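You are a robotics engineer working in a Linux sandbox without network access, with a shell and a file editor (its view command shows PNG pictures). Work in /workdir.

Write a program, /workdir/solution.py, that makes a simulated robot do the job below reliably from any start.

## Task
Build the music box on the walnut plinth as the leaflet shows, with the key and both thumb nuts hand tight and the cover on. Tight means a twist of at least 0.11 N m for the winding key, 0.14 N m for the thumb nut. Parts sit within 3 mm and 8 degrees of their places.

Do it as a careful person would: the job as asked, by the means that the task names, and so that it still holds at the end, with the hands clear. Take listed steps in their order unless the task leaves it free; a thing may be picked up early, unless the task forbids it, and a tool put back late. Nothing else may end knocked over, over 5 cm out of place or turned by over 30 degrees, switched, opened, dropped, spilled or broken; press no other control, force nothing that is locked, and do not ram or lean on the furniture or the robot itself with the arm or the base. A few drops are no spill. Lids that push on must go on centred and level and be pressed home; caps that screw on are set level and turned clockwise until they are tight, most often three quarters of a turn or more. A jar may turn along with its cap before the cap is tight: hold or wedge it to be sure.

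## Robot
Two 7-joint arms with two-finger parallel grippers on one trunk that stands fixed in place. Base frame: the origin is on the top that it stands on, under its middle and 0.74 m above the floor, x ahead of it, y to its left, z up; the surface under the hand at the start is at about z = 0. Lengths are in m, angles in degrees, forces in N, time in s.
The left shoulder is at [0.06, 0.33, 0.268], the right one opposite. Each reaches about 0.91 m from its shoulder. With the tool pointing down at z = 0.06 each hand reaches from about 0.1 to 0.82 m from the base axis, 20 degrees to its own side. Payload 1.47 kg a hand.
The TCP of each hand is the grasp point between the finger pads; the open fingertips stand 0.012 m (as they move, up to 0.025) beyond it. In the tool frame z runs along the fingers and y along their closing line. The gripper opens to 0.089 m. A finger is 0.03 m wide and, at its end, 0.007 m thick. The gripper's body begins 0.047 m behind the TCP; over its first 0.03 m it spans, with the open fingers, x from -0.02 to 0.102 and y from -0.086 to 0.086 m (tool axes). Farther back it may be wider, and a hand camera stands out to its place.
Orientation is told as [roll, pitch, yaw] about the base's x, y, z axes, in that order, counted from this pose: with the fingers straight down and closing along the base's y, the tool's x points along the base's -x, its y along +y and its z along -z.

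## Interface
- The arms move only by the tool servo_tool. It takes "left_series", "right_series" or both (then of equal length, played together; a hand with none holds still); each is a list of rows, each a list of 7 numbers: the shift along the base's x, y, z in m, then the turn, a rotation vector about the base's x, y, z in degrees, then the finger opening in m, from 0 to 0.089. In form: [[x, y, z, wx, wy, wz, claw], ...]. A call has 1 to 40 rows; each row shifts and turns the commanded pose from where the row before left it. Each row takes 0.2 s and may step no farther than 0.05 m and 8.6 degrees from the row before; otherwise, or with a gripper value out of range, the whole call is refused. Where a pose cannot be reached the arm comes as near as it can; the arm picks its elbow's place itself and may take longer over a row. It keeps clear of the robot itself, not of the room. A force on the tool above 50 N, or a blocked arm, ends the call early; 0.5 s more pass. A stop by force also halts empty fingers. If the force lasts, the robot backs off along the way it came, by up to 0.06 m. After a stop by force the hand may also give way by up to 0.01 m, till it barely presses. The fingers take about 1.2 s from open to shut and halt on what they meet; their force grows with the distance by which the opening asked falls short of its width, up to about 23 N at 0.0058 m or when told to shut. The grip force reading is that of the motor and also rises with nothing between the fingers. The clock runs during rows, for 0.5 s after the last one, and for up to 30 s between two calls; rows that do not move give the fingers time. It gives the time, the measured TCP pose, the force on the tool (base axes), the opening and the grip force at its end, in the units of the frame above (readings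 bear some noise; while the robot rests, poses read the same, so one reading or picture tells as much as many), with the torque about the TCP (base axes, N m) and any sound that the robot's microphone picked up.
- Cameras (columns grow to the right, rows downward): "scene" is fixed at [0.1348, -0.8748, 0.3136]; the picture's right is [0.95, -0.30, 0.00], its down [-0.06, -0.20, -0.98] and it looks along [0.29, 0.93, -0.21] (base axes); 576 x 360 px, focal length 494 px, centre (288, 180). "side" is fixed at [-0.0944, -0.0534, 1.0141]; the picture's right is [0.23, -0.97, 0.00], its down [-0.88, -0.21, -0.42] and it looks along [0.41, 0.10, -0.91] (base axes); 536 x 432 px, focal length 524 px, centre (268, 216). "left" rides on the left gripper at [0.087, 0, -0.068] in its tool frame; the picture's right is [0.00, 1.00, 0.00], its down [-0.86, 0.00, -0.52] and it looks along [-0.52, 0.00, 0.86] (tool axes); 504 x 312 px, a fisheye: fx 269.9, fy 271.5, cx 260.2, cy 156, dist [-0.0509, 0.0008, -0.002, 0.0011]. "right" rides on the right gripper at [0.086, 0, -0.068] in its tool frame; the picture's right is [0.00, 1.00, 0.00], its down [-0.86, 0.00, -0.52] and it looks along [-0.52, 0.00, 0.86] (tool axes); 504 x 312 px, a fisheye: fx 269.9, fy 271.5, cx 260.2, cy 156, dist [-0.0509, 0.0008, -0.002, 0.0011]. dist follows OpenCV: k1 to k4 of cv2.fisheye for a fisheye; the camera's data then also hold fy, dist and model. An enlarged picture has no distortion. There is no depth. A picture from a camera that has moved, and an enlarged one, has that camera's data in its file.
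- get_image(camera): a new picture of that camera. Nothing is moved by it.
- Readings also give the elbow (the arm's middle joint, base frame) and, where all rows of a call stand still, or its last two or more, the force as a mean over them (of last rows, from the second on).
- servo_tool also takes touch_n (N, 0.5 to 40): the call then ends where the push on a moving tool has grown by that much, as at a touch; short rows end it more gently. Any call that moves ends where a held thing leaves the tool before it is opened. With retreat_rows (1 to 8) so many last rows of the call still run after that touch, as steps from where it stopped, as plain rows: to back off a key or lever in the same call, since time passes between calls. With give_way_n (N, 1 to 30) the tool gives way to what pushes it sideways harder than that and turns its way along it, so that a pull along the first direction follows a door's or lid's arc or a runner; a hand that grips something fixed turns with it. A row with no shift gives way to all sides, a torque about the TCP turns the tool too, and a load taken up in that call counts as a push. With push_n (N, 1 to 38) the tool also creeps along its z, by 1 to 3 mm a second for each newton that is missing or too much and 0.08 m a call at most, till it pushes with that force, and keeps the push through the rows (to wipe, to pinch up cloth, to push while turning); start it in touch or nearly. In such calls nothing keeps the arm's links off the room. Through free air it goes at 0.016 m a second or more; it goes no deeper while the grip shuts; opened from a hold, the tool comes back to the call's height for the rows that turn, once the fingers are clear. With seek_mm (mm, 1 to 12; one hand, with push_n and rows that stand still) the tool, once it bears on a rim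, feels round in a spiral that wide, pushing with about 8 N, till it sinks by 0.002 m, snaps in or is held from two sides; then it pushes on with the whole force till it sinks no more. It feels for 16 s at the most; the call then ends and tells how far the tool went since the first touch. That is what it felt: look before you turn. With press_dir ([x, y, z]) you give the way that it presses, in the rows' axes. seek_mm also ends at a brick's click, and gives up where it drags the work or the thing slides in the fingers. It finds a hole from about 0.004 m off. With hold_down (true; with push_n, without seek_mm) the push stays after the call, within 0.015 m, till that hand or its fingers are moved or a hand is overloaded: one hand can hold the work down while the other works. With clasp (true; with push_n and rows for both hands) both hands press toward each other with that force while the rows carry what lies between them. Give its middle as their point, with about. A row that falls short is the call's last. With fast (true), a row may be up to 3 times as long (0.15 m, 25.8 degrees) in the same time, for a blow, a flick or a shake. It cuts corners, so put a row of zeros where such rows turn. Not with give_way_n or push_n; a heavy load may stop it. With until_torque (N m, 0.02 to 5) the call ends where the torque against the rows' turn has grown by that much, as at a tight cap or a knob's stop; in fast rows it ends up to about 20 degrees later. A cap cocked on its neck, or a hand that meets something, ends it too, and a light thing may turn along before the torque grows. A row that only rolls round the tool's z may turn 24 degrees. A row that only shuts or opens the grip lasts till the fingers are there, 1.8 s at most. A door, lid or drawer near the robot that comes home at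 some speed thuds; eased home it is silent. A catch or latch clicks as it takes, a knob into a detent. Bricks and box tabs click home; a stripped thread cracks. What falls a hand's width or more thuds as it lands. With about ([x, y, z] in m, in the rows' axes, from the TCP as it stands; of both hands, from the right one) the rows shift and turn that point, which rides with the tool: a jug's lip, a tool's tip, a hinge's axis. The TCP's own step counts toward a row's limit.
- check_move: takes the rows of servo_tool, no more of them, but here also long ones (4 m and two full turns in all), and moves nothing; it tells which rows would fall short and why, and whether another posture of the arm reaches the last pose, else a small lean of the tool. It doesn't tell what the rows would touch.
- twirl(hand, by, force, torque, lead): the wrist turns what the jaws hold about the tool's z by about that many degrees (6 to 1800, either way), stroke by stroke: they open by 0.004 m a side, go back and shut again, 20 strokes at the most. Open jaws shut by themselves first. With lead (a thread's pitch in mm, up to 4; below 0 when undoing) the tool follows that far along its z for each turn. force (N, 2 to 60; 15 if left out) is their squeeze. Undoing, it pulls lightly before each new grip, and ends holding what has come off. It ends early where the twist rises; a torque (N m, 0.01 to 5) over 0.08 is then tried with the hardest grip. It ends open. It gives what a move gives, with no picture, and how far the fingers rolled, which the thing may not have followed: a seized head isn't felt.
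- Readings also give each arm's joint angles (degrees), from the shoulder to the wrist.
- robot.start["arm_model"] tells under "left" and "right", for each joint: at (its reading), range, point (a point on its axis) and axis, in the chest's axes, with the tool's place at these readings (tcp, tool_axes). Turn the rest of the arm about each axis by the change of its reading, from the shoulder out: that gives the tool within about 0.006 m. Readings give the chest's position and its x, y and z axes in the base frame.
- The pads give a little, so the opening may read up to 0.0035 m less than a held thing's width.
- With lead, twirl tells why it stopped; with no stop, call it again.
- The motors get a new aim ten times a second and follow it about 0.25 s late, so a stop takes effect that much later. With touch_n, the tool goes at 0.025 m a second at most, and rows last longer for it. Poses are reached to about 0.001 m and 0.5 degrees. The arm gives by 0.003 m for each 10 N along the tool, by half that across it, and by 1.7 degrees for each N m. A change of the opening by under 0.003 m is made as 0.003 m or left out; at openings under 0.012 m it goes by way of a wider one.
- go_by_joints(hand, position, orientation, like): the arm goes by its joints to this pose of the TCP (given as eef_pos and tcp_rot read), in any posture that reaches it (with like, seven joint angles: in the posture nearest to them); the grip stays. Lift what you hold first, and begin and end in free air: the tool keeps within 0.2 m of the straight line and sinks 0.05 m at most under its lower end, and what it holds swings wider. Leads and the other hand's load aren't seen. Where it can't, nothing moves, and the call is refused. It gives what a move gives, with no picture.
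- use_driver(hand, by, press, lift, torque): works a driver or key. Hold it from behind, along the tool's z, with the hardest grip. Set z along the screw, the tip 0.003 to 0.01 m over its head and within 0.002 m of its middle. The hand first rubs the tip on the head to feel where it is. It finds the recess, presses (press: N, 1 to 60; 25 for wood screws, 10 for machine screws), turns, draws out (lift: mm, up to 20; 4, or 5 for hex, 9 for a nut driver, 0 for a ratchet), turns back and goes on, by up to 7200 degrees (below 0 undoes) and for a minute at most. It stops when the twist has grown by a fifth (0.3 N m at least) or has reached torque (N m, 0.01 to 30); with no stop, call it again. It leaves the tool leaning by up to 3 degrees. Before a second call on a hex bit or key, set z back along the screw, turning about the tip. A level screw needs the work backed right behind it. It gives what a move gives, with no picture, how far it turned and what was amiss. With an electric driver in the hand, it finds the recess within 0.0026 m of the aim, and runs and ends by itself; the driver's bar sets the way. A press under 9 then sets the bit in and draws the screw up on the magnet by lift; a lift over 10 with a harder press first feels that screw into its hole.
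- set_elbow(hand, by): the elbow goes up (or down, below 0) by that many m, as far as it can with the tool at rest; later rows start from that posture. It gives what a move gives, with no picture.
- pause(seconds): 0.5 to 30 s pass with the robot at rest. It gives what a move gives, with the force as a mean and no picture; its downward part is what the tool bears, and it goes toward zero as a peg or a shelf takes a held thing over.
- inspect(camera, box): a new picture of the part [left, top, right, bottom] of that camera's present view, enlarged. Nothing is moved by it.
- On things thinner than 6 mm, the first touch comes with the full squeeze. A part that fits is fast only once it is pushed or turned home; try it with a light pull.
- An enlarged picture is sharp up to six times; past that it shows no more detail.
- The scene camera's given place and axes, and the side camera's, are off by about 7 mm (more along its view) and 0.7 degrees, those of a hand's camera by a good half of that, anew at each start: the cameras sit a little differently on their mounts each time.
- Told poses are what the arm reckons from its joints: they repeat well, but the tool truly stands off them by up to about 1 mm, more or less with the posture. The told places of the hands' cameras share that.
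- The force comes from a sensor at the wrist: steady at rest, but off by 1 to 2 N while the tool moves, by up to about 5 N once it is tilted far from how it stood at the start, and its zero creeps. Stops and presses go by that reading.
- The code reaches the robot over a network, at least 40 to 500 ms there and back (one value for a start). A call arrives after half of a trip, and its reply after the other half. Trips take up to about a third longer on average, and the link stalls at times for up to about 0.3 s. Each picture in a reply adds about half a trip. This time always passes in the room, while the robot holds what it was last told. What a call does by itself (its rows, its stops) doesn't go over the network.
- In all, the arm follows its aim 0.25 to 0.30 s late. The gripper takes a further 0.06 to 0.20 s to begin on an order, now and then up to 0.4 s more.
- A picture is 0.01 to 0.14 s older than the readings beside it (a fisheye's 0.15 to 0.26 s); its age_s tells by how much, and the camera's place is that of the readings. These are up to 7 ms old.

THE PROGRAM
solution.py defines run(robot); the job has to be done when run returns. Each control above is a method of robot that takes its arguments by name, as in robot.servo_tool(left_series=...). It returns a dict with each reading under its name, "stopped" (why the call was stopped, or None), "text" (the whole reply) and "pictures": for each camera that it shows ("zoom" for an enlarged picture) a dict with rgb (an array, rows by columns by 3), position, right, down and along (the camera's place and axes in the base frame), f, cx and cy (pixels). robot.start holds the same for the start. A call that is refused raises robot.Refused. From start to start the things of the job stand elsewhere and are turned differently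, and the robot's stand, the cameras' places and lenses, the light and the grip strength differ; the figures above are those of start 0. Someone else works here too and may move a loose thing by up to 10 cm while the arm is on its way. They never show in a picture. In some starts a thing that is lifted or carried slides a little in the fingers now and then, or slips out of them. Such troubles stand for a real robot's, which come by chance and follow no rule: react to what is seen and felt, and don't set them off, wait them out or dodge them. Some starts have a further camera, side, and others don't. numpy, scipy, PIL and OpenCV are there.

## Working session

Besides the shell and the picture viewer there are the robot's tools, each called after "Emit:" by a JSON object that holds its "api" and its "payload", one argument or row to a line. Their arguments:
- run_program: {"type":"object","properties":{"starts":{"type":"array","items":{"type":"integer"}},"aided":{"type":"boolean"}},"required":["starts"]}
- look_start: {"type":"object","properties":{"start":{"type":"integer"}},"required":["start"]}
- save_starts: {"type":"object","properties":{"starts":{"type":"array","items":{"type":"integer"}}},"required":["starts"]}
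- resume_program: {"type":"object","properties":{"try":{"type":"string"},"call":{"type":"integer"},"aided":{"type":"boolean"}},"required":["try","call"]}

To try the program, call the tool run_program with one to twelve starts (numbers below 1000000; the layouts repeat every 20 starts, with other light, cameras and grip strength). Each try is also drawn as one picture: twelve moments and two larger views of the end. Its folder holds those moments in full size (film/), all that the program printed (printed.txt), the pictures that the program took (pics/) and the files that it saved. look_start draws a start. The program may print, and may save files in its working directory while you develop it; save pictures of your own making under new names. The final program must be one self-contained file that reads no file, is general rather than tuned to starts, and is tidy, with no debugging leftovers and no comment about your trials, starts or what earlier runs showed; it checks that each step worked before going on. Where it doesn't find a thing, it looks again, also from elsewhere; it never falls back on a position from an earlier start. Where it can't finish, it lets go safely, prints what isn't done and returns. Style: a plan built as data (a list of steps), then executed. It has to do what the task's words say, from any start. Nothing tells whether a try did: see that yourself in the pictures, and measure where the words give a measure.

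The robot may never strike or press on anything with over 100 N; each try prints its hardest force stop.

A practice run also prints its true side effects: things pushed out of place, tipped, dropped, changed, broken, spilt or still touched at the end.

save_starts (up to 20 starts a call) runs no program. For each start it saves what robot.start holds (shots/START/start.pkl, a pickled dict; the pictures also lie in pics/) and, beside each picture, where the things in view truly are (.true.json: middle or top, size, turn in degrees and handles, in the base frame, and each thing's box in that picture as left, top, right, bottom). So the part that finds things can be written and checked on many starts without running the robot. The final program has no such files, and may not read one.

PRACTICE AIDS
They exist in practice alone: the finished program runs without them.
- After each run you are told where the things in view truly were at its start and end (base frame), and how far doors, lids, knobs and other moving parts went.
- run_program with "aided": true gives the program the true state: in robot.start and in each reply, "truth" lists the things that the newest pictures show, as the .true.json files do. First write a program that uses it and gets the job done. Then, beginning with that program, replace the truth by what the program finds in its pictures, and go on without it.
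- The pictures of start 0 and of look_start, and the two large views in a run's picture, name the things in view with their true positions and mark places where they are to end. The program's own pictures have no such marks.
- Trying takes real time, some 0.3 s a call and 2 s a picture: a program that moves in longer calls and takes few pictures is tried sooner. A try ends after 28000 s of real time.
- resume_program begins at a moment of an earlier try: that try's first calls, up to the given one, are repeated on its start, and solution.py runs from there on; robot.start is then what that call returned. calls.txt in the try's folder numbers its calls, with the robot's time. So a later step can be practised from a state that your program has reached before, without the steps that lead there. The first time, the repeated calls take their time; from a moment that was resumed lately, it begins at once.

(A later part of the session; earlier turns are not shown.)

```bash
cd /workdir && cat src/a_base.py src/b_shape.py src/c_parts.py
```

```text
import contextlib
import functools
import itertools
from dataclasses import dataclass

import cv2
import numpy as np
from scipy import linalg, ndimage
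from scipy.spatial.transform import Rotation

MM = 0.001
X, Y, Z = np.eye(3)


class Trouble(Exception):
    """A step did not work out."""


class NoWay(Trouble):
    """An arm cannot get where it should; it has not touched anything."""


# ---------------------------------------------------------------------------
# Poses: 4 x 4 matrices, lengths in m, angles in degrees
# ---------------------------------------------------------------------------

def pose(rotation=None, position=(0, 0, 0)):
    T = np.eye(4)
    if rotation is not None:
        T[:3, :3] = rotation
    T[:3, 3] = position
    return T


def shift(v):
    return pose(None, v)


def turn(rotvec, about=(0, 0, 0)):
    R = Rotation.from_rotvec(np.asarray(rotvec, float), degrees=True).as_matrix()
    return pose(R, about - R @ about)


def inverse(T):
    return pose(T[:3, :3].T, -T[:3, :3].T @ T[:3, 3])


def apply(T, points):
    return np.asarray(points) @ T[:3, :3].T + T[:3, 3]


def unit(v):
    return v / np.maximum(np.linalg.norm(v, axis=-1, keepdims=True), 1e-12)


def turn_between(A, B):
    """Rotation vector, in the base's axes, that takes the axes of A to those of B."""
    return Rotation.from_matrix(B[:3, :3] @ A[:3, :3].T).as_rotvec(degrees=True)


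def angle(u, v):
    return float(np.degrees(np.arccos(np.clip(unit(u) @ unit(v), -1, 1))))


def align(u, v, about=(0, 0, 0)):
    """The smallest turn that takes direction u to direction v."""
    axis = np.cross(u, v)
    if np.linalg.norm(axis) < 1e-9:
        axis = np.cross(u, (0.6, 0.8, 0.1))
    return turn(unit(axis) * angle(u, v), about)


def upright(T, about):
    """A pose turned about a point until its z axis points straight up or down."""
    return align(T[:3, 2], Z * np.sign(T[2, 2]), about) @ T


DOWN = pose(np.diag([-1.0, 1.0, -1.0]))


# ---------------------------------------------------------------------------
# Shapes: unions of convex solids, given in mm
# ---------------------------------------------------------------------------

class Solid:
    """A convex solid lofted through rings of corners. Round ones show no edges along their side."""

    def __init__(self, rings, stuff, round_sides=False):
        self.rings, self.stuff, self.round_sides = np.array(rings, float) * MM, stuff, round_sides
        rings, after = self.rings, np.roll(self.rings, -1, 1)
        middle = rings.mean((0, 1))
        sides = unit(np.cross(after[1:] - rings[:-1], rings[1:] - after[:-1]))
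        sides *= np.sign(((rings[1:] + rings[:-1] - 2 * middle) * sides).sum(-1, keepdims=True))
        cap = unit(np.cross(rings[0], after[0]).sum(0))
        cap *= np.sign(cap @ (rings[-1].mean(0) - middle))
        ends = np.broadcast_to(cap, (1,) + sides.shape[1:])
        self.faces = np.concatenate([-ends, sides, ends])
        self.normals = np.vstack([-cap, cap, sides.reshape(-1, 3)])
        self.offsets = (self.normals * np.vstack([rings[0, 0], rings[-1, 0], rings[1:].reshape(-1, 3)])).sum(1)

    def edges(self):
        """Start, end, the normals of the two faces that meet there, and whether it is a crease."""
        rings, sides = self.rings, self.faces[1:-1]
        hoops = (rings, np.roll(rings, -1, 1), self.faces[:-1], self.faces[1:])
        seams = (rings[:-1], rings[1:], np.roll(sides, 1, 1), sides)
        a, b, n1, n2 = (np.vstack([h.reshape(-1, 3), s.reshape(-1, 3)]) for h, s in zip(hoops, seams))
        crease = (n1 * n2).sum(1) < 0.85
        crease[rings.size // 3:] &= not self.round_sides
        return a, b, n1, n2, crease


def circle(radius, z, at=(0, 0), corners=32):
    a = np.linspace(0, 2 * np.pi, corners, endpoint=False)
    return np.column_stack([at[0] + radius * np.cos(a), at[1] + radius * np.sin(a), np.full(corners, z)])


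def lathe(profile, stuff, at=(0, 0), axes=(0, 1, 2)):
    """A turned solid from (radius, height) pairs; axes puts its own x, y, z in another order."""
    return Solid([circle(r, z, at)[:, axes] for r, z in profile], stuff, True)


def prism(outline, span, stuff, axes=(0, 1, 2), round_sides=False):
    return Solid([np.array([(u, v, w) for u, v in outline])[:, axes] for w in span], stuff, round_sides)


def block(xs, ys, zs, stuff):
    return prism([(xs[0], ys[0]), (xs[1], ys[0]), (xs[1], ys[1]), (xs[0], ys[1])], zs, stuff)


def oblong(x, y, radius, z):
    """A ring of corners round a rectangle of these half sizes, with rounded corners."""
    return [(sx * (x - radius) + radius * np.cos(a), sy * (y - radius) + radius * np.sin(a), z)
            for k, (sx, sy) in enumerate(((1, 1), (-1, 1), (-1, -1), (1, -1)))
            for a in np.radians(90 * k + np.array([0, 30, 60, 90]))]


def pillow(x, y, zs, radius, stuff):
    """A block with all its edges rounded."""
    a = np.radians([5, 35, 62, 90])
    steps = list(zip(radius * (1 - np.sin(a)), radius * (1 - np.cos(a))))
    levels = [(inset, zs[0] + rise) for inset, rise in steps] + [(inset, zs[1] - rise) for inset, rise in steps[::-1]]
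    return Solid([oblong(x - inset, y - inset, radius - inset, z) for inset, z in levels], stuff, True)


def hole(radius, z, at=(0, 0), facing=1):
    """The rim of a hole in a face that looks up (1) or down (-1)."""
    return circle(radius, z, at, 24) * MM, facing * Z


class Hull:
    """The faces of several convex solids."""

    def __init__(self, solids):
        self.normals = np.vstack([s.normals for s in solids])
        self.offsets = np.concatenate([s.offsets for s in solids])
        self.firsts = np.cumsum([0] + [len(s.offsets) for s in solids[:-1]])

    def distance(self, points):
        """About how far the points are from the solids; below 0 inside them."""
        return np.maximum.reduceat(points @ self.normals.T - self.offsets, self.firsts, axis=1).min(1)

    def hides(self, points, eye, grown=-0.2 * MM):
        """Whether a solid lies between each point and the eye."""
        near = (points @ self.normals.T - (self.offsets + grown)).astype(np.float32)
        far = (eye @ self.normals.T - (self.offsets + grown)).astype(np.float32)
        with np.errstate(divide='ignore', invalid='ignore'):
            t = near / (near - far)
        enter = np.maximum.reduceat(np.where(near > 0, np.where(far > 0, 2, t), 0), self.firsts, axis=1)
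        leave = np.minimum.reduceat(np.where(far > 0, t, 1), self.firsts, axis=1)
        return (enter < leave).any(1)


class Shape:
    """Solids and rims, with points strewn along their edges. Its grain tells how coarsely it is matched to pictures."""

    def __init__(self, solids, rims=(), spacing=1.0, grain=1):
        self.solids, self.rims, self.grain = solids, rims, grain
        self.hull, self.opaque = Hull(solids), Hull([s for s in solids if s.stuff != 'clear'])
        self.corners = np.vstack([s.rings.reshape(-1, 3) for s in solids])
        self.middle = (self.corners.min(0) + self.corners.max(0)) / 2
        self.radius = np.linalg.norm(self.corners - self.middle, axis=1).max()
        a, b, n1, n2, crease = self.edges()
        length = np.linalg.norm(b - a, axis=1)
        counts = np.maximum(1, np.round(length / (spacing * MM))).astype(int)
        self.edge_of = k = np.repeat(np.arange(len(a)), counts)
        self.share = np.concatenate([(np.arange(n) + 0.5) / n for n in counts])
        self.points = a[k] + (b - a)[k] * self.share[:, None]
        self.tangents, self.n1, self.n2, self.crease = unit(b - a)[k], n1[k], n2[k], crease[k]
        self.weights = np.minimum(1, (length / counts)[k] / (spacing * MM))
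        behind, before, beside = (self.hull.distance(self.points + 0.1 * MM * d) < 0
                                  for d in (self.n1 - self.n2, self.n2 - self.n1, self.n1 + self.n2))
        self.seam = (behind | before) & ~beside & ((self.n1 * self.n2).sum(1) < 0.3)
        frame = np.vstack([self.corners, self.points])
        self.frame = frame[np.unique(np.round(frame / (2 * MM)), axis=0, return_index=True)[1]]

    def inner_points(self):
        """Points strewn through the solids of each stuff, and the solids of other stuff that may hide them."""
        random, strewn = np.random.default_rng(0), {}
        solids = [s for s in self.solids if s.stuff != 'clear']
        sizes = np.array([np.prod(np.sort(np.ptp(s.rings, axis=(0, 1)))[1:]) for s in solids])
        for s, size in zip(solids, sizes):
            points = random.uniform(s.rings.min((0, 1)), s.rings.max((0, 1)), (4000, 3))
            depth = -Hull([s]).distance(points)
            strewn.setdefault(s.stuff, []).extend(points[depth > 0.16 * depth.max()][:max(4, int(60 * size / sizes.sum()))])
        return [(stuff, np.array(points), [s for s in solids if s.stuff != stuff]) for stuff, points in strewn.items()]

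    def bodies(self, eye):
        """Each stuff with its inner points that no other stuff hides from an eye."""
        for stuff, points, others in self.inner_points:
            yield stuff, points[~Hull(others).hides(points, eye)] if others else points

    def edges(self):
        parts = [s.edges() for s in self.solids]
        for rim, normals in self.rims:
            normals = np.broadcast_to(normals, rim.shape)
            parts.append((rim, np.roll(rim, -1, 0), normals, normals, np.ones(len(rim), bool)))
        return (np.concatenate(c) for c in zip(*parts))

    def visible(self, eye):
        """Indices of the edge points that an eye at this place sees as creases or as the outline."""
        rays = eye - self.points
        a, b = (rays * self.n1).sum(1) > 0, (rays * self.n2).sum(1) > 0
        seen = np.flatnonzero(np.where(self.crease, a | b, a != b) & ~self.seam)
        return seen[~self.opaque.hides(self.points[seen], eye)]


def joined(pieces):
    """One shape made of several (shape, pose)."""
    solids = [Solid(apply(T, s.rings) / MM, s.stuff, s.round_sides) for shape, T in pieces for s in shape.solids]
    return Shape(solids, [(apply(T, rim), normals @ T[:3, :3].T) for shape, T in pieces for rim, normals in shape.rims], 1.5)


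def gap(a, A, b, B, far=0.03):
    """The room between two shapes at these poses, up to far; below 0 where they cut into each other."""
    room = far
    if np.linalg.norm(apply(A, a.middle) - apply(B, b.middle)) > a.radius + b.radius + far:
        return room
    for one, other, T in ((a, b, inverse(B) @ A), (b, a, inverse(A) @ B)):
        points = apply(T, one.frame)
        points = points[((points > other.corners.min(0) - room) & (points < other.corners.max(0) + room)).all(1)]
        if len(points):
            room = min(room, other.hull.distance(points).min())
    return room


# ---------------------------------------------------------------------------
# The parts of the music box and what stands round them (mm)
# ---------------------------------------------------------------------------

STUDS = ((-14, -21), (36, -21))
ARBOR = (-54, 8)
ALONG_X, ALONG_Y = (2, 0, 1), (0, 2, 1)


def peg(radius, zs, at):
    return lathe([(radius, zs[0]), (radius, zs[1] - 1), (radius - 1, zs[1])], 'steel', at)


def fork(x, y, foot, slot, stuff):
    prongs = [[(y + s * u, slot + v) for u, v in ((3, 0), (8, 0), (8, 10), (5.6, 10), (3, 6))] for s in (1, -1)]
    return [block((x - 2, x + 2), (y - 8, y + 8), (foot, slot), stuff)] + [
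        prism(prong, (x - 2, x + 2), stuff, ALONG_X) for prong in prongs]


def rectangle(x, y, z):
    return [(x, y, z), (-x, y, z), (-x, -y, z), (x, -y, z)]


def plinth_shape():
    platform = Solid([rectangle(81, 41, 18), rectangle(81, 41, 22), rectangle(79, 39, 24)], 'walnut')
    return Shape([pillow(95, 55, (3, 18), 3, 'walnut'), platform] + [peg(3, (24, 60), at) for at in STUDS], spacing=1.5)


def bedplate_shape():
    solids = [block((-75, 75), (-29, 29), (0, 6), 'brass'), block((-23.9, 45.9), (-27.9, -14.1), (6, 10.8), 'brass'),
              peg(3, (6, 30), ARBOR), peg(2, (6, 14), (66, 1)), peg(2, (6, 14), (66, 15))]
    solids += fork(-30, 12, 6, 19, 'brass') + fork(52, 12, 6, 19, 'brass')
    return Shape(solids, [hole(3.4, 10.8, at) for at in STUDS] + [hole(3.4, 0, at, -1) for at in STUDS], 1.2)


def barrel_shape():
    return Shape([lathe([(17, 0), (17, 3)], 'brass'), lathe([(16.55, 3), (16.55, 16)], 'steel')],
                 [hole(4.15, 16), hole(4.15, 0, facing=-1)], 0.7)


def key_shape():
    wing = np.array([(0, 10.05), (5.3, 10.05), (15, 12.7), (16.6, 14.6), (16.6, 19.6), (15.6, 21.7), (13.2, 22.7), (0, 19.6)])
    return Shape([lathe([(6, 0), (6, 10)], 'brass')] + [
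        prism(wing * (s, 1), (-2.4, 2.4), 'brass', ALONG_Y, True) for s in (1, -1)], [hole(3.9, 0, facing=-1)], 0.5)


def cylinder_shape():
    pieces = [([(10.8, -32), (10.8, 34.6)], 'brass'), ([(12.3, -35), (12.3, -32)], 'steel'),
              ([(4, -38), (4, 38)], 'brass'), ([(2, -44), (2.5, -43.5), (2.5, 43.5), (2, 44)], 'steel')]
    return Shape([lathe(profile, stuff, axes=ALONG_X) for profile, stuff in pieces], spacing=0.8)


def governor_shape():
    return Shape([block((-6.9, 6.9), (-12.9, 12.9), zs, 'blue') for zs in ((0, 9.85), (10.15, 19.6))] + [
        lathe([(1.5, 19.6), (1.5, 34)], 'steel'), block((-1, 1), (-10.9, 10.9), (24, 32.6), 'brass')], spacing=0.7)


def comb_shape():
    return Shape([block((-34.82, 34.82), (-6.8, 6.8), (0, 10), 'steel'), block((-29.9, 32.9), (6.8, 20.7), (8.5, 10), 'steel')],
                 [hole(3.55, z, (x, 0), facing) for x in (-25, 25) for z, facing in ((10, 1), (0, -1))])


def nut_shape():
    return Shape([lathe([(6.5, 0), (6.5, 8)], 'brass'), lathe([(11.05, 8), (11.05, 18)], 'brass')],
                 [hole(3.25, 18), hole(3.5, 0, facing=-1)], 0.5)


def cover_shape():
    shell = Solid([oblong(85, 45, 4, 0), oblong(85, 45, 4, 59), oblong(84.2, 44.2, 3.5, 61), oblong(82, 42, 2, 62)], 'clear', True)
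    knob = [lathe([(4.8, 62), (4.8, 67)], 'brass'), lathe([(8.9, 67), (8.9, 75), (7, 77)], 'brass')]
    inner_rim = np.array(rectangle(82.5, 42.5, 0)) * MM, np.array([-Y, X, Y, -X])
    return Shape([shell] + knob, [inner_rim])


def movement_board_shape():
    rails = [block((x - 5, x + 5), (24, 72), (8, 17), 'board') for x in (-53, 53)]
    return Shape([block((-100, 100), (-95, 95), (0, 8), 'board'), lathe([(11, 8), (11, 12)], 'board', (66, -48))] + rails,
                 [hole(7, 12, (66, -48))], 2)


def cover_board_shape():
    solids = [block((-110, 110), (-115, 115), (0, 8), 'board'), block((26, 90), (-35, -21), (8, 16), 'board')]
    return Shape(solids + fork(-86, -22, 8, 21, 'board') + fork(-4, -22, 8, 21, 'board'), spacing=2)


def leaflet_shape():
    return Shape([prism([(-96, 4), (-92.3, 4), (56.2, 263.5), (53.3, 265)], (-210, 210), 'paper', ALONG_X)], spacing=4, grain=3)


def turns(axis, count):
    return [turn(axis * 360 * k / count) for k in range(count)]


def lying(rotvec, height):
    return shift(Z * height * MM) @ turn(rotvec)


@dataclass(eq=False)
class Grip:
    """The fingers close along 'across' on the point 'at', which lies aside of the pads' middle by one of 'asides'.
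    Their tips reach 'depth' past it (all in mm). A poor grip has a cost."""
    at: tuple
    across: np.ndarray
    width: float
    depth: float
    cost: float = 0
    asides: tuple = (0, 4, -4, 8, -8, 11, -11)


@dataclass(eq=False)
class Kind:
    """A shape, how it is gripped, the turns that leave it the same, and the ways it can lie on a flat."""
    shape: Shape
    grips: list = ()
    axis: np.ndarray = None
    folds: int = 1
    rests: tuple = (np.eye(4),)

    @property
    def twins(self):
        return turns(Z if self.axis is None else self.axis, self.folds)

    @property
    def floors(self):
        """The heights (mm) that it may lie at; what is not to be gripped stands flat on the table."""
        return (0, 8, 15, 24, 31) if self.grips else (0,)

    @property
    def lookalikes(self):
        """The turns that leave its outline much the same."""
        rotvecs = np.outer((90, 180, 270), Z) if not self.grips else 180 * np.eye(3) if len(self.rests) > 1 else [180 * Z]
        return [np.eye(4)] + [turn(rotvec, self.shape.middle) for rotvec in rotvecs]


ROUND = 24
UPRIGHT = np.eye(4)
LEAFLET = Kind(leaflet_shape())
PLINTH = Kind(plinth_shape())
BEDPLATE = Kind(bedplate_shape(), [Grip((2 + x, 0, 3), Y, 58, 2.3, abs(x) / 4) for x in (0, 26, -26, 48, -48)])
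BARREL = Kind(barrel_shape(), [Grip((0, 0, 10), Y, 33, 6)], Z, ROUND, (UPRIGHT, lying(X * 180, 16), lying(Y * 90, 17)))
KEY = Kind(key_shape(), [Grip((0, 0, 17), Y, 5, 5), Grip((0, 0, 15), X, 34, 4), Grip((0, 0, 5), X, 12, 5)],
           Z, 2, (UPRIGHT, lying(X * 105, 8.4)))
CYLINDER = Kind(cylinder_shape(), [Grip((0, 0, 0), Y, 22, 8), Grip((-15, 0, 0), Y, 22, 8, 3, (0, 8, -8)),
                                   Grip((18, 0, 0), Y, 22, 8, 3, (0, 8, -8)), Grip((0, 0, 8), X, 70, 3.2, 7, (0,))],
                X, ROUND, (lying(Y * 0, 11), lying(Y * 12, 19), lying(Y * -12, 19)))
GOVERNOR = Kind(governor_shape(), [Grip((0, 0, 13), Y, 26, 7), Grip((0, 0, 13), X, 14, 7, 2), Grip((0, 0, 17), Y, 26, 6, 2, (0,)),
                                   Grip((0, 0, 0), Y, 26, 7, 2, (8, -8)), Grip((0, 0, 0), X, 14, 7, 2, (8, -8))],
                Z, 2, (UPRIGHT, lying(Y * 90, 7), lying(X * 90, 13)))
COMB = Kind(comb_shape(), [Grip((0, 0, 5.5), X, 70, 4.5), Grip((0, 0, 10), X, 70, 4, 5, (0,)),
                           Grip((0, 0, 0), X, 70, 4, 2, (0, 11.3, -11.3))],
            rests=(UPRIGHT, lying(X * 180, 10), lying(X * 90, 6.8)))
NUT = Kind(nut_shape(), [Grip((0, 0, 14), Y, 22, 4.5), Grip((0, 0, 2), Y, 13, 4.5, 2, (0, 10.3, -10.3))],
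           Z, ROUND, (UPRIGHT, lying(X * 180, 18), lying(Y * 90, 11)))
COVER = Kind(cover_shape(), [Grip((0, 0, 72), across, 18, 7.5) for across in (Y, X)], Z, 2)

# Everything on the table, in the order in which it is searched for: large things first.
KINDS = {'leaflet': LEAFLET, 'plinth': PLINTH, 'bedplate': BEDPLATE, 'cover': COVER, 'comb': COMB,
         'cylinder': CYLINDER, 'spring barrel': BARREL, 'first thumb nut': NUT, 'second thumb nut': NUT, 'winding key': KEY,
         'governor': GOVERNOR, 'cover board': Kind(cover_board_shape()), 'movement board': Kind(movement_board_shape())}

ARM_FOOT = Shape([lathe([(62, 0), (62, 10)], 'robot'), lathe([(48, 10), (45, 150)], 'robot')], spacing=3)
ROBOT_FEET = [(ARM_FOOT, shift((0.06, 0.33, 0))), (ARM_FOOT, shift((0.06, -0.33, 0))),
              (Shape([lathe([(50, 0), (50, 45)], 'robot')], spacing=3), np.eye(4))]


def fingertip(opening):
    """How far the fingertips stand beyond the TCP at this opening (both in mm)."""
    return np.interp(opening, (0, 14, 22, 33, 45, 58, 70, 89), (24.4, 25, 25, 24.6, 23.7, 21.4, 18.9, 12))


@functools.lru_cache(None)
def gripper_shape(opening):
    """The gripper in the tool frame at an opening in whole mm. Its camera does not hide things from itself."""
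    pad, tip = opening / 2, fingertip(opening)
    out, back = (np.interp(opening, (0, 20, 58, 89), v) for v in ((50, 58, 74, 86), (-46, -48, -56, -66)))
    solids = [Solid([rectangle(20, 48, -47), rectangle(37, 50, -140), rectangle(40, 40, -190)], 'robot'),
              block((-56, -30), (-18, 18), (-115, -75), 'robot'),
              prism([(96, -62), (109, -85), (85, -101), (35, -130), (35, -118), (71, -76)], (-14, 14), 'clear', ALONG_Y)]
    for s in (1, -1):
        link = [(pad, tip - 40), (pad + 17, tip - 42), (out, back), (out, back - 12), (45, -92), (0.75 * pad, -50)]
        solids += [block((-15.3, 15.3), (s * pad, s * (pad + 7)), (tip - 40, tip), 'robot'),
                   block((-14, 14), (s * (pad + 7), s * (pad + 13)), (tip - 42, tip - 15), 'robot'),
                   prism(cv2.convexHull(np.float32(link))[:, 0] * (s, 1), (-16, 16), 'robot', ALONG_X)]
    return Shape(solids, spacing=2.5)


def open_fingers_shape():
    """The outline of the wide open fingers in the tool frame: pads, plates and ribs."""
    layers = ((14.4, -25.6, 10.9, 44.4, 47.5), (15, -28.6, 12.35, 47.5, 52.1), (7, -28.6, -1.9, 52.1, 59.1))
    shape = Shape([prism([(x, z + (back + tip) / 2) for x, z, _ in oblong(half, (tip - back) / 2, 2, 0)],
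                         (s * inner, s * outer), 'robot', ALONG_Y) for half, back, tip, inner, outer in layers for s in (1, -1)],
                  spacing=0.7)
    shape.crease[:] = False
    return shape


OPEN_FINGERS = open_fingers_shape()
```

```bash
cd /workdir && cat src/d_fit.py src/e_find.py src/f_arm.py
```

```text
# ---------------------------------------------------------------------------
# Pictures, and fitting shapes to their edges
# ---------------------------------------------------------------------------

class View:
    """An undistorted picture, the camera's pose and colour cast, and the things (shape, pose) that block its sight."""

    def __init__(self, picture, camera, cast, blockers):
        self.rgb, self.f = picture['rgb'], picture['f']
        self.centre = np.array([picture['cx'], picture['cy']]) - 0.5
        self.size = np.array(self.rgb.shape[1::-1])
        self.camera, self.blockers = camera, list(blockers)
        r, g, b = cv2.split(np.log(self.rgb.astype(np.float32) + 12))
        self.tones = cv2.merge([0.3 * r + 0.55 * g + 0.15 * b, 1.6 * (r - g), 1.1 * (g - b)]) - np.float32(cast)
        self.blurred = {}

    @property
    def eye(self):
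        return self.camera[:3, 3]

    def project(self, points):
        c = (points - self.eye) @ self.camera[:3, :3]
        depth = np.maximum(c[..., 2], 1e-3)
        return self.centre + self.f * c[..., :2] / depth[..., None], depth

    def rays(self, uv):
        c = (np.asarray(uv, float) - self.centre) / self.f
        return np.concatenate([c, np.ones_like(c[..., :1])], -1) @ self.camera[:3, :3].T

    def on_level(self, uv, z):
        rays = self.rays(uv)
        return self.eye + rays * ((z - self.eye[2]) / np.minimum(rays[..., 2:], -1e-3))

    def inside(self, uv, margin=3):
        return ((uv > margin) & (uv < self.size - 1 - margin)).all(-1)

    def unblocked(self, points, others=()):
        free = np.ones(len(points), bool)
        for shape, T in itertools.chain(self.blockers, others):
            if free.any():
                back = inverse(T)
                free[free] = ~shape.opaque.hides(apply(back, points[free]), apply(back, self.eye), 0.3 * MM)
        return free

    def smooth(self, sigma):
        sigma = round(2 * sigma) / 2
        if sigma not in self.blurred:
            self.blurred[sigma] = cv2.GaussianBlur(self.tones, (0, 0), sigma)
        return self.blurred[sigma]


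def sample(image, uv):
    return cv2.remap(image, uv.astype(np.float32), None, cv2.INTER_LINEAR, borderMode=cv2.BORDER_REPLICATE)


class Edges:
    """The picture's edges found across each visible edge point of a shape, within reach (m) of it."""

    def __init__(self, view, shape, T, reach, others=(), most=500):
        index = shape.visible(apply(inverse(T), view.eye))
        inside = view.inside(view.project(apply(T, shape.points[index]))[0])
        index = index[inside][::1 + inside.sum() // most]
        unblocked = view.unblocked(apply(T, shape.points[index]), others)
        self.share = inside.mean() * unblocked.mean() if len(index) else 0.0
        index = index[unblocked]
        points = apply(T, shape.points[index])
        uv, depth = view.project(points)
        along = view.project(points + 1e-4 * shape.tangents[index] @ T[:3, :3].T)[0] - uv
        foreshortened = np.linalg.norm(along, axis=1) * depth / (1e-4 * view.f)
        self.view, self.index, self.points, self.uv = view, index, points, uv
        self.weights = shape.weights[index] * np.minimum(1, foreshortened)
        along = unit(along)
        self.across = along[:, ::-1] * (1, -1)
        self.pixel = depth / view.f
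        if not len(index):
            self.offsets = self.strength = np.zeros((0, 1))
            self.gradient, self.step = np.zeros((0, 3)), 1
            return
        c = (uv - view.centre) / view.f
        self.gradient = np.column_stack([self.across, -(self.across * c).sum(1)]) @ view.camera[:3, :3].T
        self.step = step = max(1.0, reach / np.median(self.pixel) / 9)
        half = int(np.clip(reach / np.median(self.pixel) / step, 4, 9)) + 2
        ticks = np.arange(-half, half + 1) * step
        line = uv[:, None] + ticks[:, None] * self.across[:, None]
        image = view.smooth(max(1.0, 0.7 * step))
        left, mid, right = (sample(image, line + s * step * along[:, None]) for s in (-1.5, 0, 1.5))
        profile = (left + mid + right) / 3
        rise = np.linalg.norm(profile[:, 2:] - profile[:, :-2], axis=-1)
        aslant = np.linalg.norm(right - left, axis=-1)[:, 2:-2] / 1.5
        before, here, after = rise[:, :-2], rise[:, 1:-1], rise[:, 2:]
        peak = (here > before) & (here >= after) & view.inside(line[:, 2:-2], 1)
        nudge = 0.5 * (before - after) / np.minimum(before - 2 * here + after, -1e-9)
        self.offsets = (ticks[2:-2] + step * np.where(peak, nudge, 0)) * self.pixel[:, None]
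        self.strength = peak * here ** 2 / (here ** 2 + 0.05 ** 2) * np.exp(-(aslant / (0.45 * here + 1e-6)) ** 2)

    def jacobian(self, about):
        """How the points move across their edges with a shift and a turn (rad) about a point."""
        return np.hstack([self.gradient, np.cross(self.points - about, self.gradient)])

    def match(self, moved, sigma):
        """The likeliest offset of each edge, once the points have moved so far, and the trust in it."""
        sigma = np.maximum(sigma, 0.6 * self.pixel)[:, None]
        w = self.strength * np.exp(-0.5 * ((self.offsets - moved[:, None]) / sigma) ** 2)
        total = w.sum(1)
        return (w * self.offsets).sum(1) / (total + 1e-9), self.weights * total / (total + 0.25)

    def support(self, grain):
        sigma = grain * np.maximum(0.3 * MM, 0.8 * self.pixel)[:, None]
        return (self.strength * np.exp(-0.5 * (self.offsets / sigma) ** 2)).max(1)


def twist(step, about):
    return shift(step[:3]) @ turn(np.degrees(step[3:]), about)


def stiffness(shifts, turns, axes=np.eye(3)):
    """A prior on a pose from its spreads (mm, degrees) along and about the given axes."""
    spread = np.concatenate([np.broadcast_to(shifts, 3) * MM, np.radians(np.broadcast_to(turns, 3))])
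    rotate = np.kron(np.eye(2), axes)
    return rotate @ np.diag(spread ** -2.0) @ rotate.T


EDGE_NOISE = 0.8 * MM


def best_step(found, jacobians, prior, drift, reach):
    """The change of some unknowns that brings the edge points nearest to the edges found."""
    step = np.zeros(len(prior))
    for sigma in reach * np.array([0.6, 0.5, 0.4, 0.3, 0.25, 0.2, 0.2]):
        H, g = prior.copy(), -prior @ drift
        for edges, J in zip(found, jacobians):
            target, trust = edges.match(J @ step, sigma)
            trust = trust / EDGE_NOISE ** 2
            H += J.T @ (J * trust[:, None])
            g += J.T @ (target * trust)
        step = np.linalg.solve(H, g)
    return step


def fit(shape, T, views, reaches, prior, others=()):
    """Moves a shape from pose T onto the edges in the views, looking so many mm to each side in turn."""
    anchor = T
    for reach in np.array(reaches) * MM * shape.grain:
        about = apply(T, shape.middle)
        found = [Edges(view, shape, T, reach, others) for view in views]
        step = best_step(found, [edges.jacobian(about) for edges in found], prior, offset(anchor, T, shape.middle), reach)
        T = twist(step, about) @ T
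    return T


def fit_camera(sights, others):
    """Moves a camera on its mount, and some shapes, until all its views agree; tells the move in the camera's axes.

    A sight is a shape, its pose, the prior on that and the views that show it."""
    shapes, poses, priors, views = map(list, zip(*sights))
    prior, moved = linalg.block_diag(stiffness(3, 0.5), *priors), np.eye(4)
    for reach in np.array((6, 4, 3, 2, 1.5, 1, 1)) * MM:
        found, jacobians, middles = [], [], [apply(T, shape.middle) for shape, T in zip(shapes, poses)]
        for k, (shape, T) in enumerate(zip(shapes, poses)):
            for view in views[k]:
                found.append(Edges(view, shape, T, reach, [other for other in others if other[0] is not shape]))
                J = np.zeros((len(found[-1].points), len(prior)))
                J[:, :6] = -found[-1].jacobian(view.eye) @ np.kron(np.eye(2), view.camera[:3, :3])
                J[:, 6 * k + 6:6 * k + 12] = found[-1].jacobian(middles[k])
                jacobians.append(J)
        drift = np.pad(offset(np.eye(4), moved, np.zeros(3)), (0, len(prior) - 6))
        steps = best_step(found, jacobians, prior, drift, reach).reshape(-1, 6)
        poses = [twist(step, middle) @ T for step, middle, T in zip(steps[1:], middles, poses)]
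        moved = moved @ twist(steps[0], np.zeros(3))
        for view in set().union(*views):
            view.camera = view.camera @ twist(steps[0], np.zeros(3))
    return moved


def edge_score(shape, T, views, others=()):
    """The share of the shape's visible edges that the views bear out."""
    found = [Edges(v, shape, T, 0.9 * MM * shape.grain ** 2, others) for v in views]
    total = sum(e.weights.sum() for e in found)
    return sum(e.support(shape.grain) @ e.weights for e in found) / (total + 5)


def in_sight(shape, T, views, others=()):
    """How much of a shape's outline the views could show, added up."""
    return sum(Edges(v, shape, T, MM, others, 100).share for v in views)


def offset(A, B, point):
    """The shift of a point of a thing, and the thing's turn (rad), from pose A to pose B."""
    return np.concatenate([apply(B, point) - apply(A, point), np.radians(turn_between(A, B))])


# ---------------------------------------------------------------------------
# Searching views from above for a kind of thing
# ---------------------------------------------------------------------------

# The range of each stuff's red-over-green and green-over-blue tones, counted from those of the grey fingers.
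STUFFS = {'brass': ((-0.2, 1.5), (0.39, 3)), 'steel': ((-0.25, 0.03), (-0.2, 0.05)), 'blue': ((-2, -0.14), (-2, -0.16)),
          'walnut': ((0.15, 1), (-0.05, 0.13)), 'board': ((0.08, 0.18), (0.17, 0.28)), 'paper': ((-0.06, 0.06), (-0.03, 0.06))}
SLANTS = 8


def likeness(tones, stuff):
    """How well the tones suit a stuff, from 0 to 1; glare may be any metal."""
    low, high = np.array(STUFFS[stuff], np.float32).T
    beyond = np.maximum(low - tones[..., 1:], tones[..., 1:] - high).max(-1)
    glare = np.clip((tones[..., 0] - 5.35) * 5, 0, 0.7) * (stuff in ('brass', 'steel'))
    return np.maximum(np.clip(1 - beyond / 0.1, 0, 1), glare)


def stuff_score(shape, T, views, others=()):
    """How well the views' colours suit what the shape is made of."""
    votes = {}
    for view in views:
        for stuff, points in shape.bodies(apply(inverse(T), view.eye)):
            points = apply(T, points)
            uv = view.project(points)[0]
            uv = uv[view.inside(uv) & view.unblocked(points, others)]
            if len(uv):
                votes.setdefault(stuff, []).extend(likeness(sample(view.smooth(1), uv[None]), stuff)[0])
    return sum(np.mean(v) * len(v) ** 0.5 for v in votes.values()) / (sum(len(v) ** 0.5 for v in votes.values()) + 0.1)


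class Chart:
    """The edges, by their slant, and the colours of some views, carried onto level planes at any height."""

    def __init__(self, views, grain=1):
        self.cell, self.storey = 2 * MM * grain, 4 * MM * grain
        self.views, self.sheets, self.layers = views, [self.sheet(view) for view in views], {}
        self.low = np.min([low for low, _ in self.sheets], 0)
        self.size = np.max([np.int_((low - self.low) / self.cell) + channels[0].shape for low, channels in self.sheets], 0)

    def sheet(self, view):
        """A view as if it looked straight down on the table: its corner, and its channels with what is seen last."""
        outline = view.on_level(view.size * np.array([(0, 0), (0, 1), (1, 0), (1, 1)]), 0)[:, :2]
        low, high = np.maximum(outline.min(0), view.eye[:2] - 0.4), np.minimum(outline.max(0), view.eye[:2] + 0.4)
        xs, ys = np.meshgrid(*(np.arange(a, b, self.cell / 2) for a, b in zip(low, high)), indexing='ij')
        ground = np.stack([xs, ys, 0 * xs], -1)
        uv = view.project(ground)[0]
        tones = sample(view.smooth(np.clip(0.3 * self.cell * view.f / view.eye[2], 1, 4)), uv)
        seen = view.inside(uv[::6, ::6], 4)
        seen[seen] = view.unblocked(ground[::6, ::6][seen])
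        seen = np.kron(ndimage.binary_erosion(seen, border_value=1), np.ones((6, 6), np.float32))[:len(xs), :xs.shape[1]]
        gx, gy = np.gradient(tones, axis=(0, 1))
        double = ((gx + 1j * gy) ** 2).sum(-1)
        strength = np.abs(double) / (np.abs(double) + 0.02 ** 2)
        channels = []
        for slant in np.arange(SLANTS) * 2 * np.pi / SLANTS:
            response = np.float32(strength * np.maximum(0, np.cos(np.angle(double) - slant)) ** 2)
            response = cv2.GaussianBlur(response, (0, 0), 1)
            channels.append(1.5 * (response - cv2.blur(response, (21, 21))))
        channels += [likeness(tones, stuff) for stuff in STUFFS] + [1]
        return low, [np.float32(c * seen)[::2, ::2] for c in channels]

    def layer(self, height, channel):
        if (height, channel) not in self.layers:
            total = np.zeros(self.size, np.float32)
            for view, (low, channels) in zip(self.views, self.sheets):
                scale = view.eye[2] / max(0.03, view.eye[2] - height * self.storey)
                x, y = (view.eye[:2] + scale * (self.low - view.eye[:2]) - low) / self.cell
                total += cv2.warpAffine(channels[channel], np.array([(scale, 0, y), (0, scale, x)]), tuple(self.size[::-1]),
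                                        flags=cv2.INTER_LINEAR | cv2.WARP_INVERSE_MAP)
            self.layers[height, channel] = total if channel == -1 else np.int16(200 * total / np.maximum(self.layer(height, -1), 0.9))
        return self.layers[height, channel]

    def mean(self, points, channels):
        """For each cell, the mean of what the channels show at the points, were they counted from that cell."""
        total = np.zeros(self.size, np.int16)
        cells = np.round(points / (self.cell, self.cell, self.storey)).astype(int)
        for (i, j, height), channel in zip(cells.tolist(), channels):
            n, m = self.size - (abs(i), abs(j))
            if n > 0 and m > 0:
                total[max(0, -i):, max(0, -j):][:n, :m] += self.layer(height, channel)[max(0, i):, max(0, j):][:n, :m]
        return total / np.float32(200 * max(1, len(points)))

    def guesses(self, kind, count, likelihood):
        """The likeliest poses at which a kind's outline and colours fit."""
        best, which, poses = np.full(self.size, -1, np.float32), np.zeros(self.size, int), []
        for rest in kind.rests:
            points, tangents, body, stuffs, halo = template(kind, rest)
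            upright = kind.axis is not None and abs(rest[2, :3] @ kind.axis) > 0.99
            around = int(np.clip(np.pi * kind.shape.radius / self.cell, 24, 240))
            for yaw, floor in itertools.product(np.arange(0, 360 / (kind.folds if upright else 1), 360 / around), kind.floors):
                T = shift(Z * floor * MM) @ turn(Z * yaw)
                slants = np.round((np.arctan2(tangents[:, 1], tangents[:, 0]) + np.radians(yaw + 90)) * SLANTS / np.pi).astype(int)
                standing_out = self.mean(apply(T, body), stuffs) * (1 - 0.7 * self.mean(apply(T, halo), [max(stuffs, key=stuffs.count)] * len(halo)))
                score = self.mean(apply(T, points), slants % SLANTS) * (0.2 + standing_out)
                which[score > best] = len(poses)
                best = np.maximum(best, score)
                poses.append(T @ rest)
        peaks = np.argwhere(best == ndimage.maximum_filter(best, 5))
        found = [(best[i, j], shift((*(self.low + self.cell * np.array([i, j])), 0)) @ poses[which[i, j]])
                 for i, j in peaks[np.argsort(-best[tuple(peaks.T)])[:10 * count]]]
        return [T for _, T in sorted(found, key=lambda f: -f[0] * likelihood(f[1]))[:count]]


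def template(kind, rest):
    """A resting thing seen from above: edge points and their directions, inner points and their channels, and points round it."""
    shape, eye = kind.shape, apply(inverse(rest), 2 * Z)
    index = shape.visible(eye)
    tangents = shape.tangents[index] @ rest[:3, :3].T
    length = np.cumsum(shape.weights[index] * np.linalg.norm(tangents[:, :2], axis=1) ** 2)
    chosen = np.searchsorted(length, np.linspace(0, length[-1], 90, endpoint=False))
    inner = [(point, SLANTS + list(STUFFS).index(stuff)) for stuff, points in shape.bodies(eye) for point in points]
    body, channels = zip(*inner[::1 + len(inner) // 25])
    corners = apply(rest, shape.corners)
    outline = cv2.convexHull(np.float32((corners[:, None, :2] + circle(6, 0, corners=8)[:, :2] * MM).reshape(-1, 2)))[:, 0]
    along = np.cumsum(np.linalg.norm(outline - np.roll(outline, 1, 0), axis=1))
    halo = [np.interp(np.arange(16) * along[-1] / 16, along, c, period=along[-1]) for c in outline.T]
    halo = np.column_stack(halo + [np.full(16, corners[:, 2].min())])
    return apply(rest, shape.points[index[chosen]]), tangents[chosen], apply(rest, body), channels, halo


def merit(shape, T, views, others):
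    """How well the views bear out a shape at a pose, by edges and by colours; 0 where it would float or lie in a thing."""
    body = apply(T, np.vstack([points for _, points, _ in shape.inner_points]))
    buried = np.any([other.hull.distance(apply(inverse(P), body)) < 0 for other, P in others] + [body[:, 2] < -2 * MM], 0)
    afloat = apply(T, shape.corners)[:, 2].min() > 0.025 and all(gap(shape, T, other, P) > 9 * MM for other, P in others)
    if buried.mean() > 0.3 or afloat:
        return 0.0
    return (edge_score(shape, T, views, others) * (0.25 + 0.75 * stuff_score(shape, T, views, others))
            * min(1.0, 2 * in_sight(shape, T, views, others)))


def leeway(kind):
    """The prior on a roughly known pose."""
    return stiffness(5, 8) if kind.grips else stiffness((5 * kind.shape.grain, 5 * kind.shape.grain, 0.1), (0.01, 0.01, 6))


def refined(kind, starts, views, others):
    """(merit, pose) of a kind of thing, fitted to the views from each of the starting poses, the best first."""
    shape, found = kind.shape, []
    for T in starts:
        middle = apply(T, shape.middle)
        near = [v for v in views if v.inside(v.project(middle)[0], -v.f * shape.radius / v.eye[2])]
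        T = fit(shape, T, near, (6, 4, 3, 2, 1.5, 1, 0.7), leeway(kind), others)
        found.append((merit(shape, T, near, others), T))
    return sorted(found, key=lambda f: -f[0])


def turned_right(kind, T, views, others):
    """The merit and the pose of whichever of a pose's lookalikes fits best."""
    return refined(kind, [T @ lookalike for lookalike in kind.lookalikes], views, others)[0]


# ---------------------------------------------------------------------------
# Arm kinematics
# ---------------------------------------------------------------------------

# Rows of balls round the links of the upright left arm: link, from, to (from the shoulder), radius.
LINK_BALLS = [
    (0, (0, 0, -0.2), (0, 0, 0), 0.055),
    (1, (0, -0.08, 0), (0, -0.08, 0.12), 0.048),
    (1, (0, -0.03, 0.13), (0, 0, 0.19), 0.048),
    (2, (0.02, 0, 0.24), (0.0525, 0, 0.293), 0.052),
    (3, (0.0525, 0.085, 0.293), (-0.025, 0.085, 0.42), 0.046),
    (3, (-0.025, 0.03, 0.44), (-0.025, 0, 0.53), 0.046),
    (4, (-0.025, 0.05, 0.56), (-0.025, 0.06, 0.6355), 0.042),
    (5, (-0.025, 0, 0.6355), (-0.101, 0, 0.62), 0.046),
    (5, (-0.101, 0, 0.67), (-0.101, 0, 0.72), 0.044),
]
# Balls round the gripper, in the tool frame: middle and radius.
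GRIPPER_BALLS = [
    ((0, 0.02, -0.085), 0.042), ((0, -0.02, -0.085), 0.042), ((0, 0, -0.125), 0.048),
    ((-0.045, 0, -0.1), 0.03), ((0.087, 0, -0.072), 0.021), ((0.062, 0, -0.105), 0.018),
    ((0, 0.066, -0.055), 0.022), ((0, -0.066, -0.055), 0.022),
    ((0, 0.05, -0.01), 0.024), ((0, -0.05, -0.01), 0.024), ((0, 0, 0.005), 0.022),
]


class Chain:
    """One arm's joints as screw axes of its upright posture; works on many postures at once."""

    def __init__(self, model, chest, side):
        self.limits = np.array(model['range'], float)
        self.axes = unit(np.array(model['axis'], float)) @ chest[:3, :3].T
        self.points = apply(chest, model['point'])
        tool = chest @ pose(Rotation.from_matrix(np.array(model['tool_axes']).T).as_matrix(), model['tcp'])
        upright = self.links(-np.array([model['at']], float))[0]
        self.axes = np.einsum('kij,kj->ki', upright[:, :3, :3], self.axes)
        self.points = np.array([apply(T, p) for T, p in zip(upright, self.points)])
        self.tool = upright[6] @ tool
        self.shoulder = self.points[1]
        balls = [(link, self.shoulder + np.multiply(p, (1, side, 1)), r) for link, a, b, r in LINK_BALLS
                 for p in np.linspace(a, b, 1 + int(np.ceil(np.linalg.norm(np.subtract(a, b)) / 0.05)))]
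        balls += [(6, apply(self.tool, p), r) for p, r in GRIPPER_BALLS]
        self.ball_link, self.ball_middle, self.ball_radius = (np.array(c) for c in zip(*balls))

    def links(self, Q):
        steps = np.tile(np.eye(4), (len(Q), 7, 1, 1))
        turns = (np.radians(Q)[..., None] * self.axes).reshape(-1, 3)
        steps[..., :3, :3] = Rotation.from_rotvec(turns).as_matrix().reshape(-1, 7, 3, 3)
        steps[..., :3, 3] = self.points - np.einsum('nkij,kj->nki', steps[..., :3, :3], self.points)
        for k in range(1, 7):
            steps[:, k] = steps[:, k - 1] @ steps[:, k]
        return steps

    def tools(self, Q):
        return self.links(Q)[:, 6] @ self.tool

    def balls(self, Q):
        L = self.links(Q)[:, self.ball_link]
        return np.einsum('nbij,bj->nbi', L[..., :3, :3], self.ball_middle) + L[..., :3, 3]

    def solve(self, target, Q, swivel=None, rounds=40):
        """The postures in which the arm gets from Q to the target, or else those with the elbow's axis risen by swivel."""
        Q, stride = np.array(Q, float), 4 if swivel is None else 30
        for _ in range(rounds):
            L = self.links(Q)
            T = L[:, 6] @ self.tool
            axes = np.einsum('nkij,kj->nki', L[..., :3, :3], self.axes)
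            points = np.einsum('nkij,kj->nki', L[..., :3, :3], self.points) + L[..., :3, 3]
            J, error = np.zeros((len(Q), 7, 7)), np.zeros((len(Q), 7))
            J[..., :3] = np.cross(axes, T[:, None, :3, 3] - points)
            J[..., 3:6] = 0.3 * axes
            error[:, :3] = target[..., :3, 3] - T[:, :3, 3]
            error[:, 3:6] = 0.3 * Rotation.from_matrix(target[..., :3, :3] @ T[:, :3, :3].swapaxes(1, 2)).as_rotvec()
            miss = np.linalg.norm(error, axis=1)
            if swivel is not None:
                J[:, :3, 6] = 0.1 * np.cross(axes[:, :3], axes[:, 3:4])[..., 2]
                error[:, 6] = 0.1 * (swivel - axes[:, 3, 2])
            if np.abs(error).max() < 2e-5:
                break
            normal = J @ J.swapaxes(1, 2) + (2e-5 + 0.02 * miss ** 2)[:, None, None] * np.eye(7)
            step = np.degrees(np.linalg.solve(normal, J @ error[..., None])[..., 0])
            Q += step / np.maximum(1, np.abs(step).max(1, keepdims=True) / stride)
        Q[:, 6] = (Q[:, 6] + 180) % 360 - 180
        return Q, (miss < 5e-4) & (self.slack(Q).min(1) > 1)

    def slack(self, Q):
        return np.minimum(Q - self.limits[:, 0], self.limits[:, 1] - Q)

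    def postures(self, target):
        """A spread of postures, elbow in to elbow out, that reach the target."""
        wrist = target[:3, 3] - 0.2 * target[:3, 2] - self.shoulder
        heading = np.degrees(np.arctan2(wrist[1], wrist[0])) * self.axes[0, 2]
        swivel, swing, bend = (c.ravel() for c in np.meshgrid(np.linspace(-0.6, 0.6, 13), (-45, 0, 45), (-25, 25)))
        Q = np.array([(heading + s, b, -s, 130, 0, 50, 0) for s, b in zip(swing, bend)])
        roll = Rotation.from_matrix(target[:3, :3] @ self.tools(Q)[:, :3, :3].swapaxes(1, 2)).as_rotvec(degrees=True)
        Q[:, 6] = -roll[:, 2] * self.axes[6, 2]
        Q, good = self.solve(target, Q, swivel)
        repeated = np.triu(np.abs(Q[:, None] - Q).max(2) < 4, 1) & good[:, None]
        return Q[good & ~repeated.any(0)]
```

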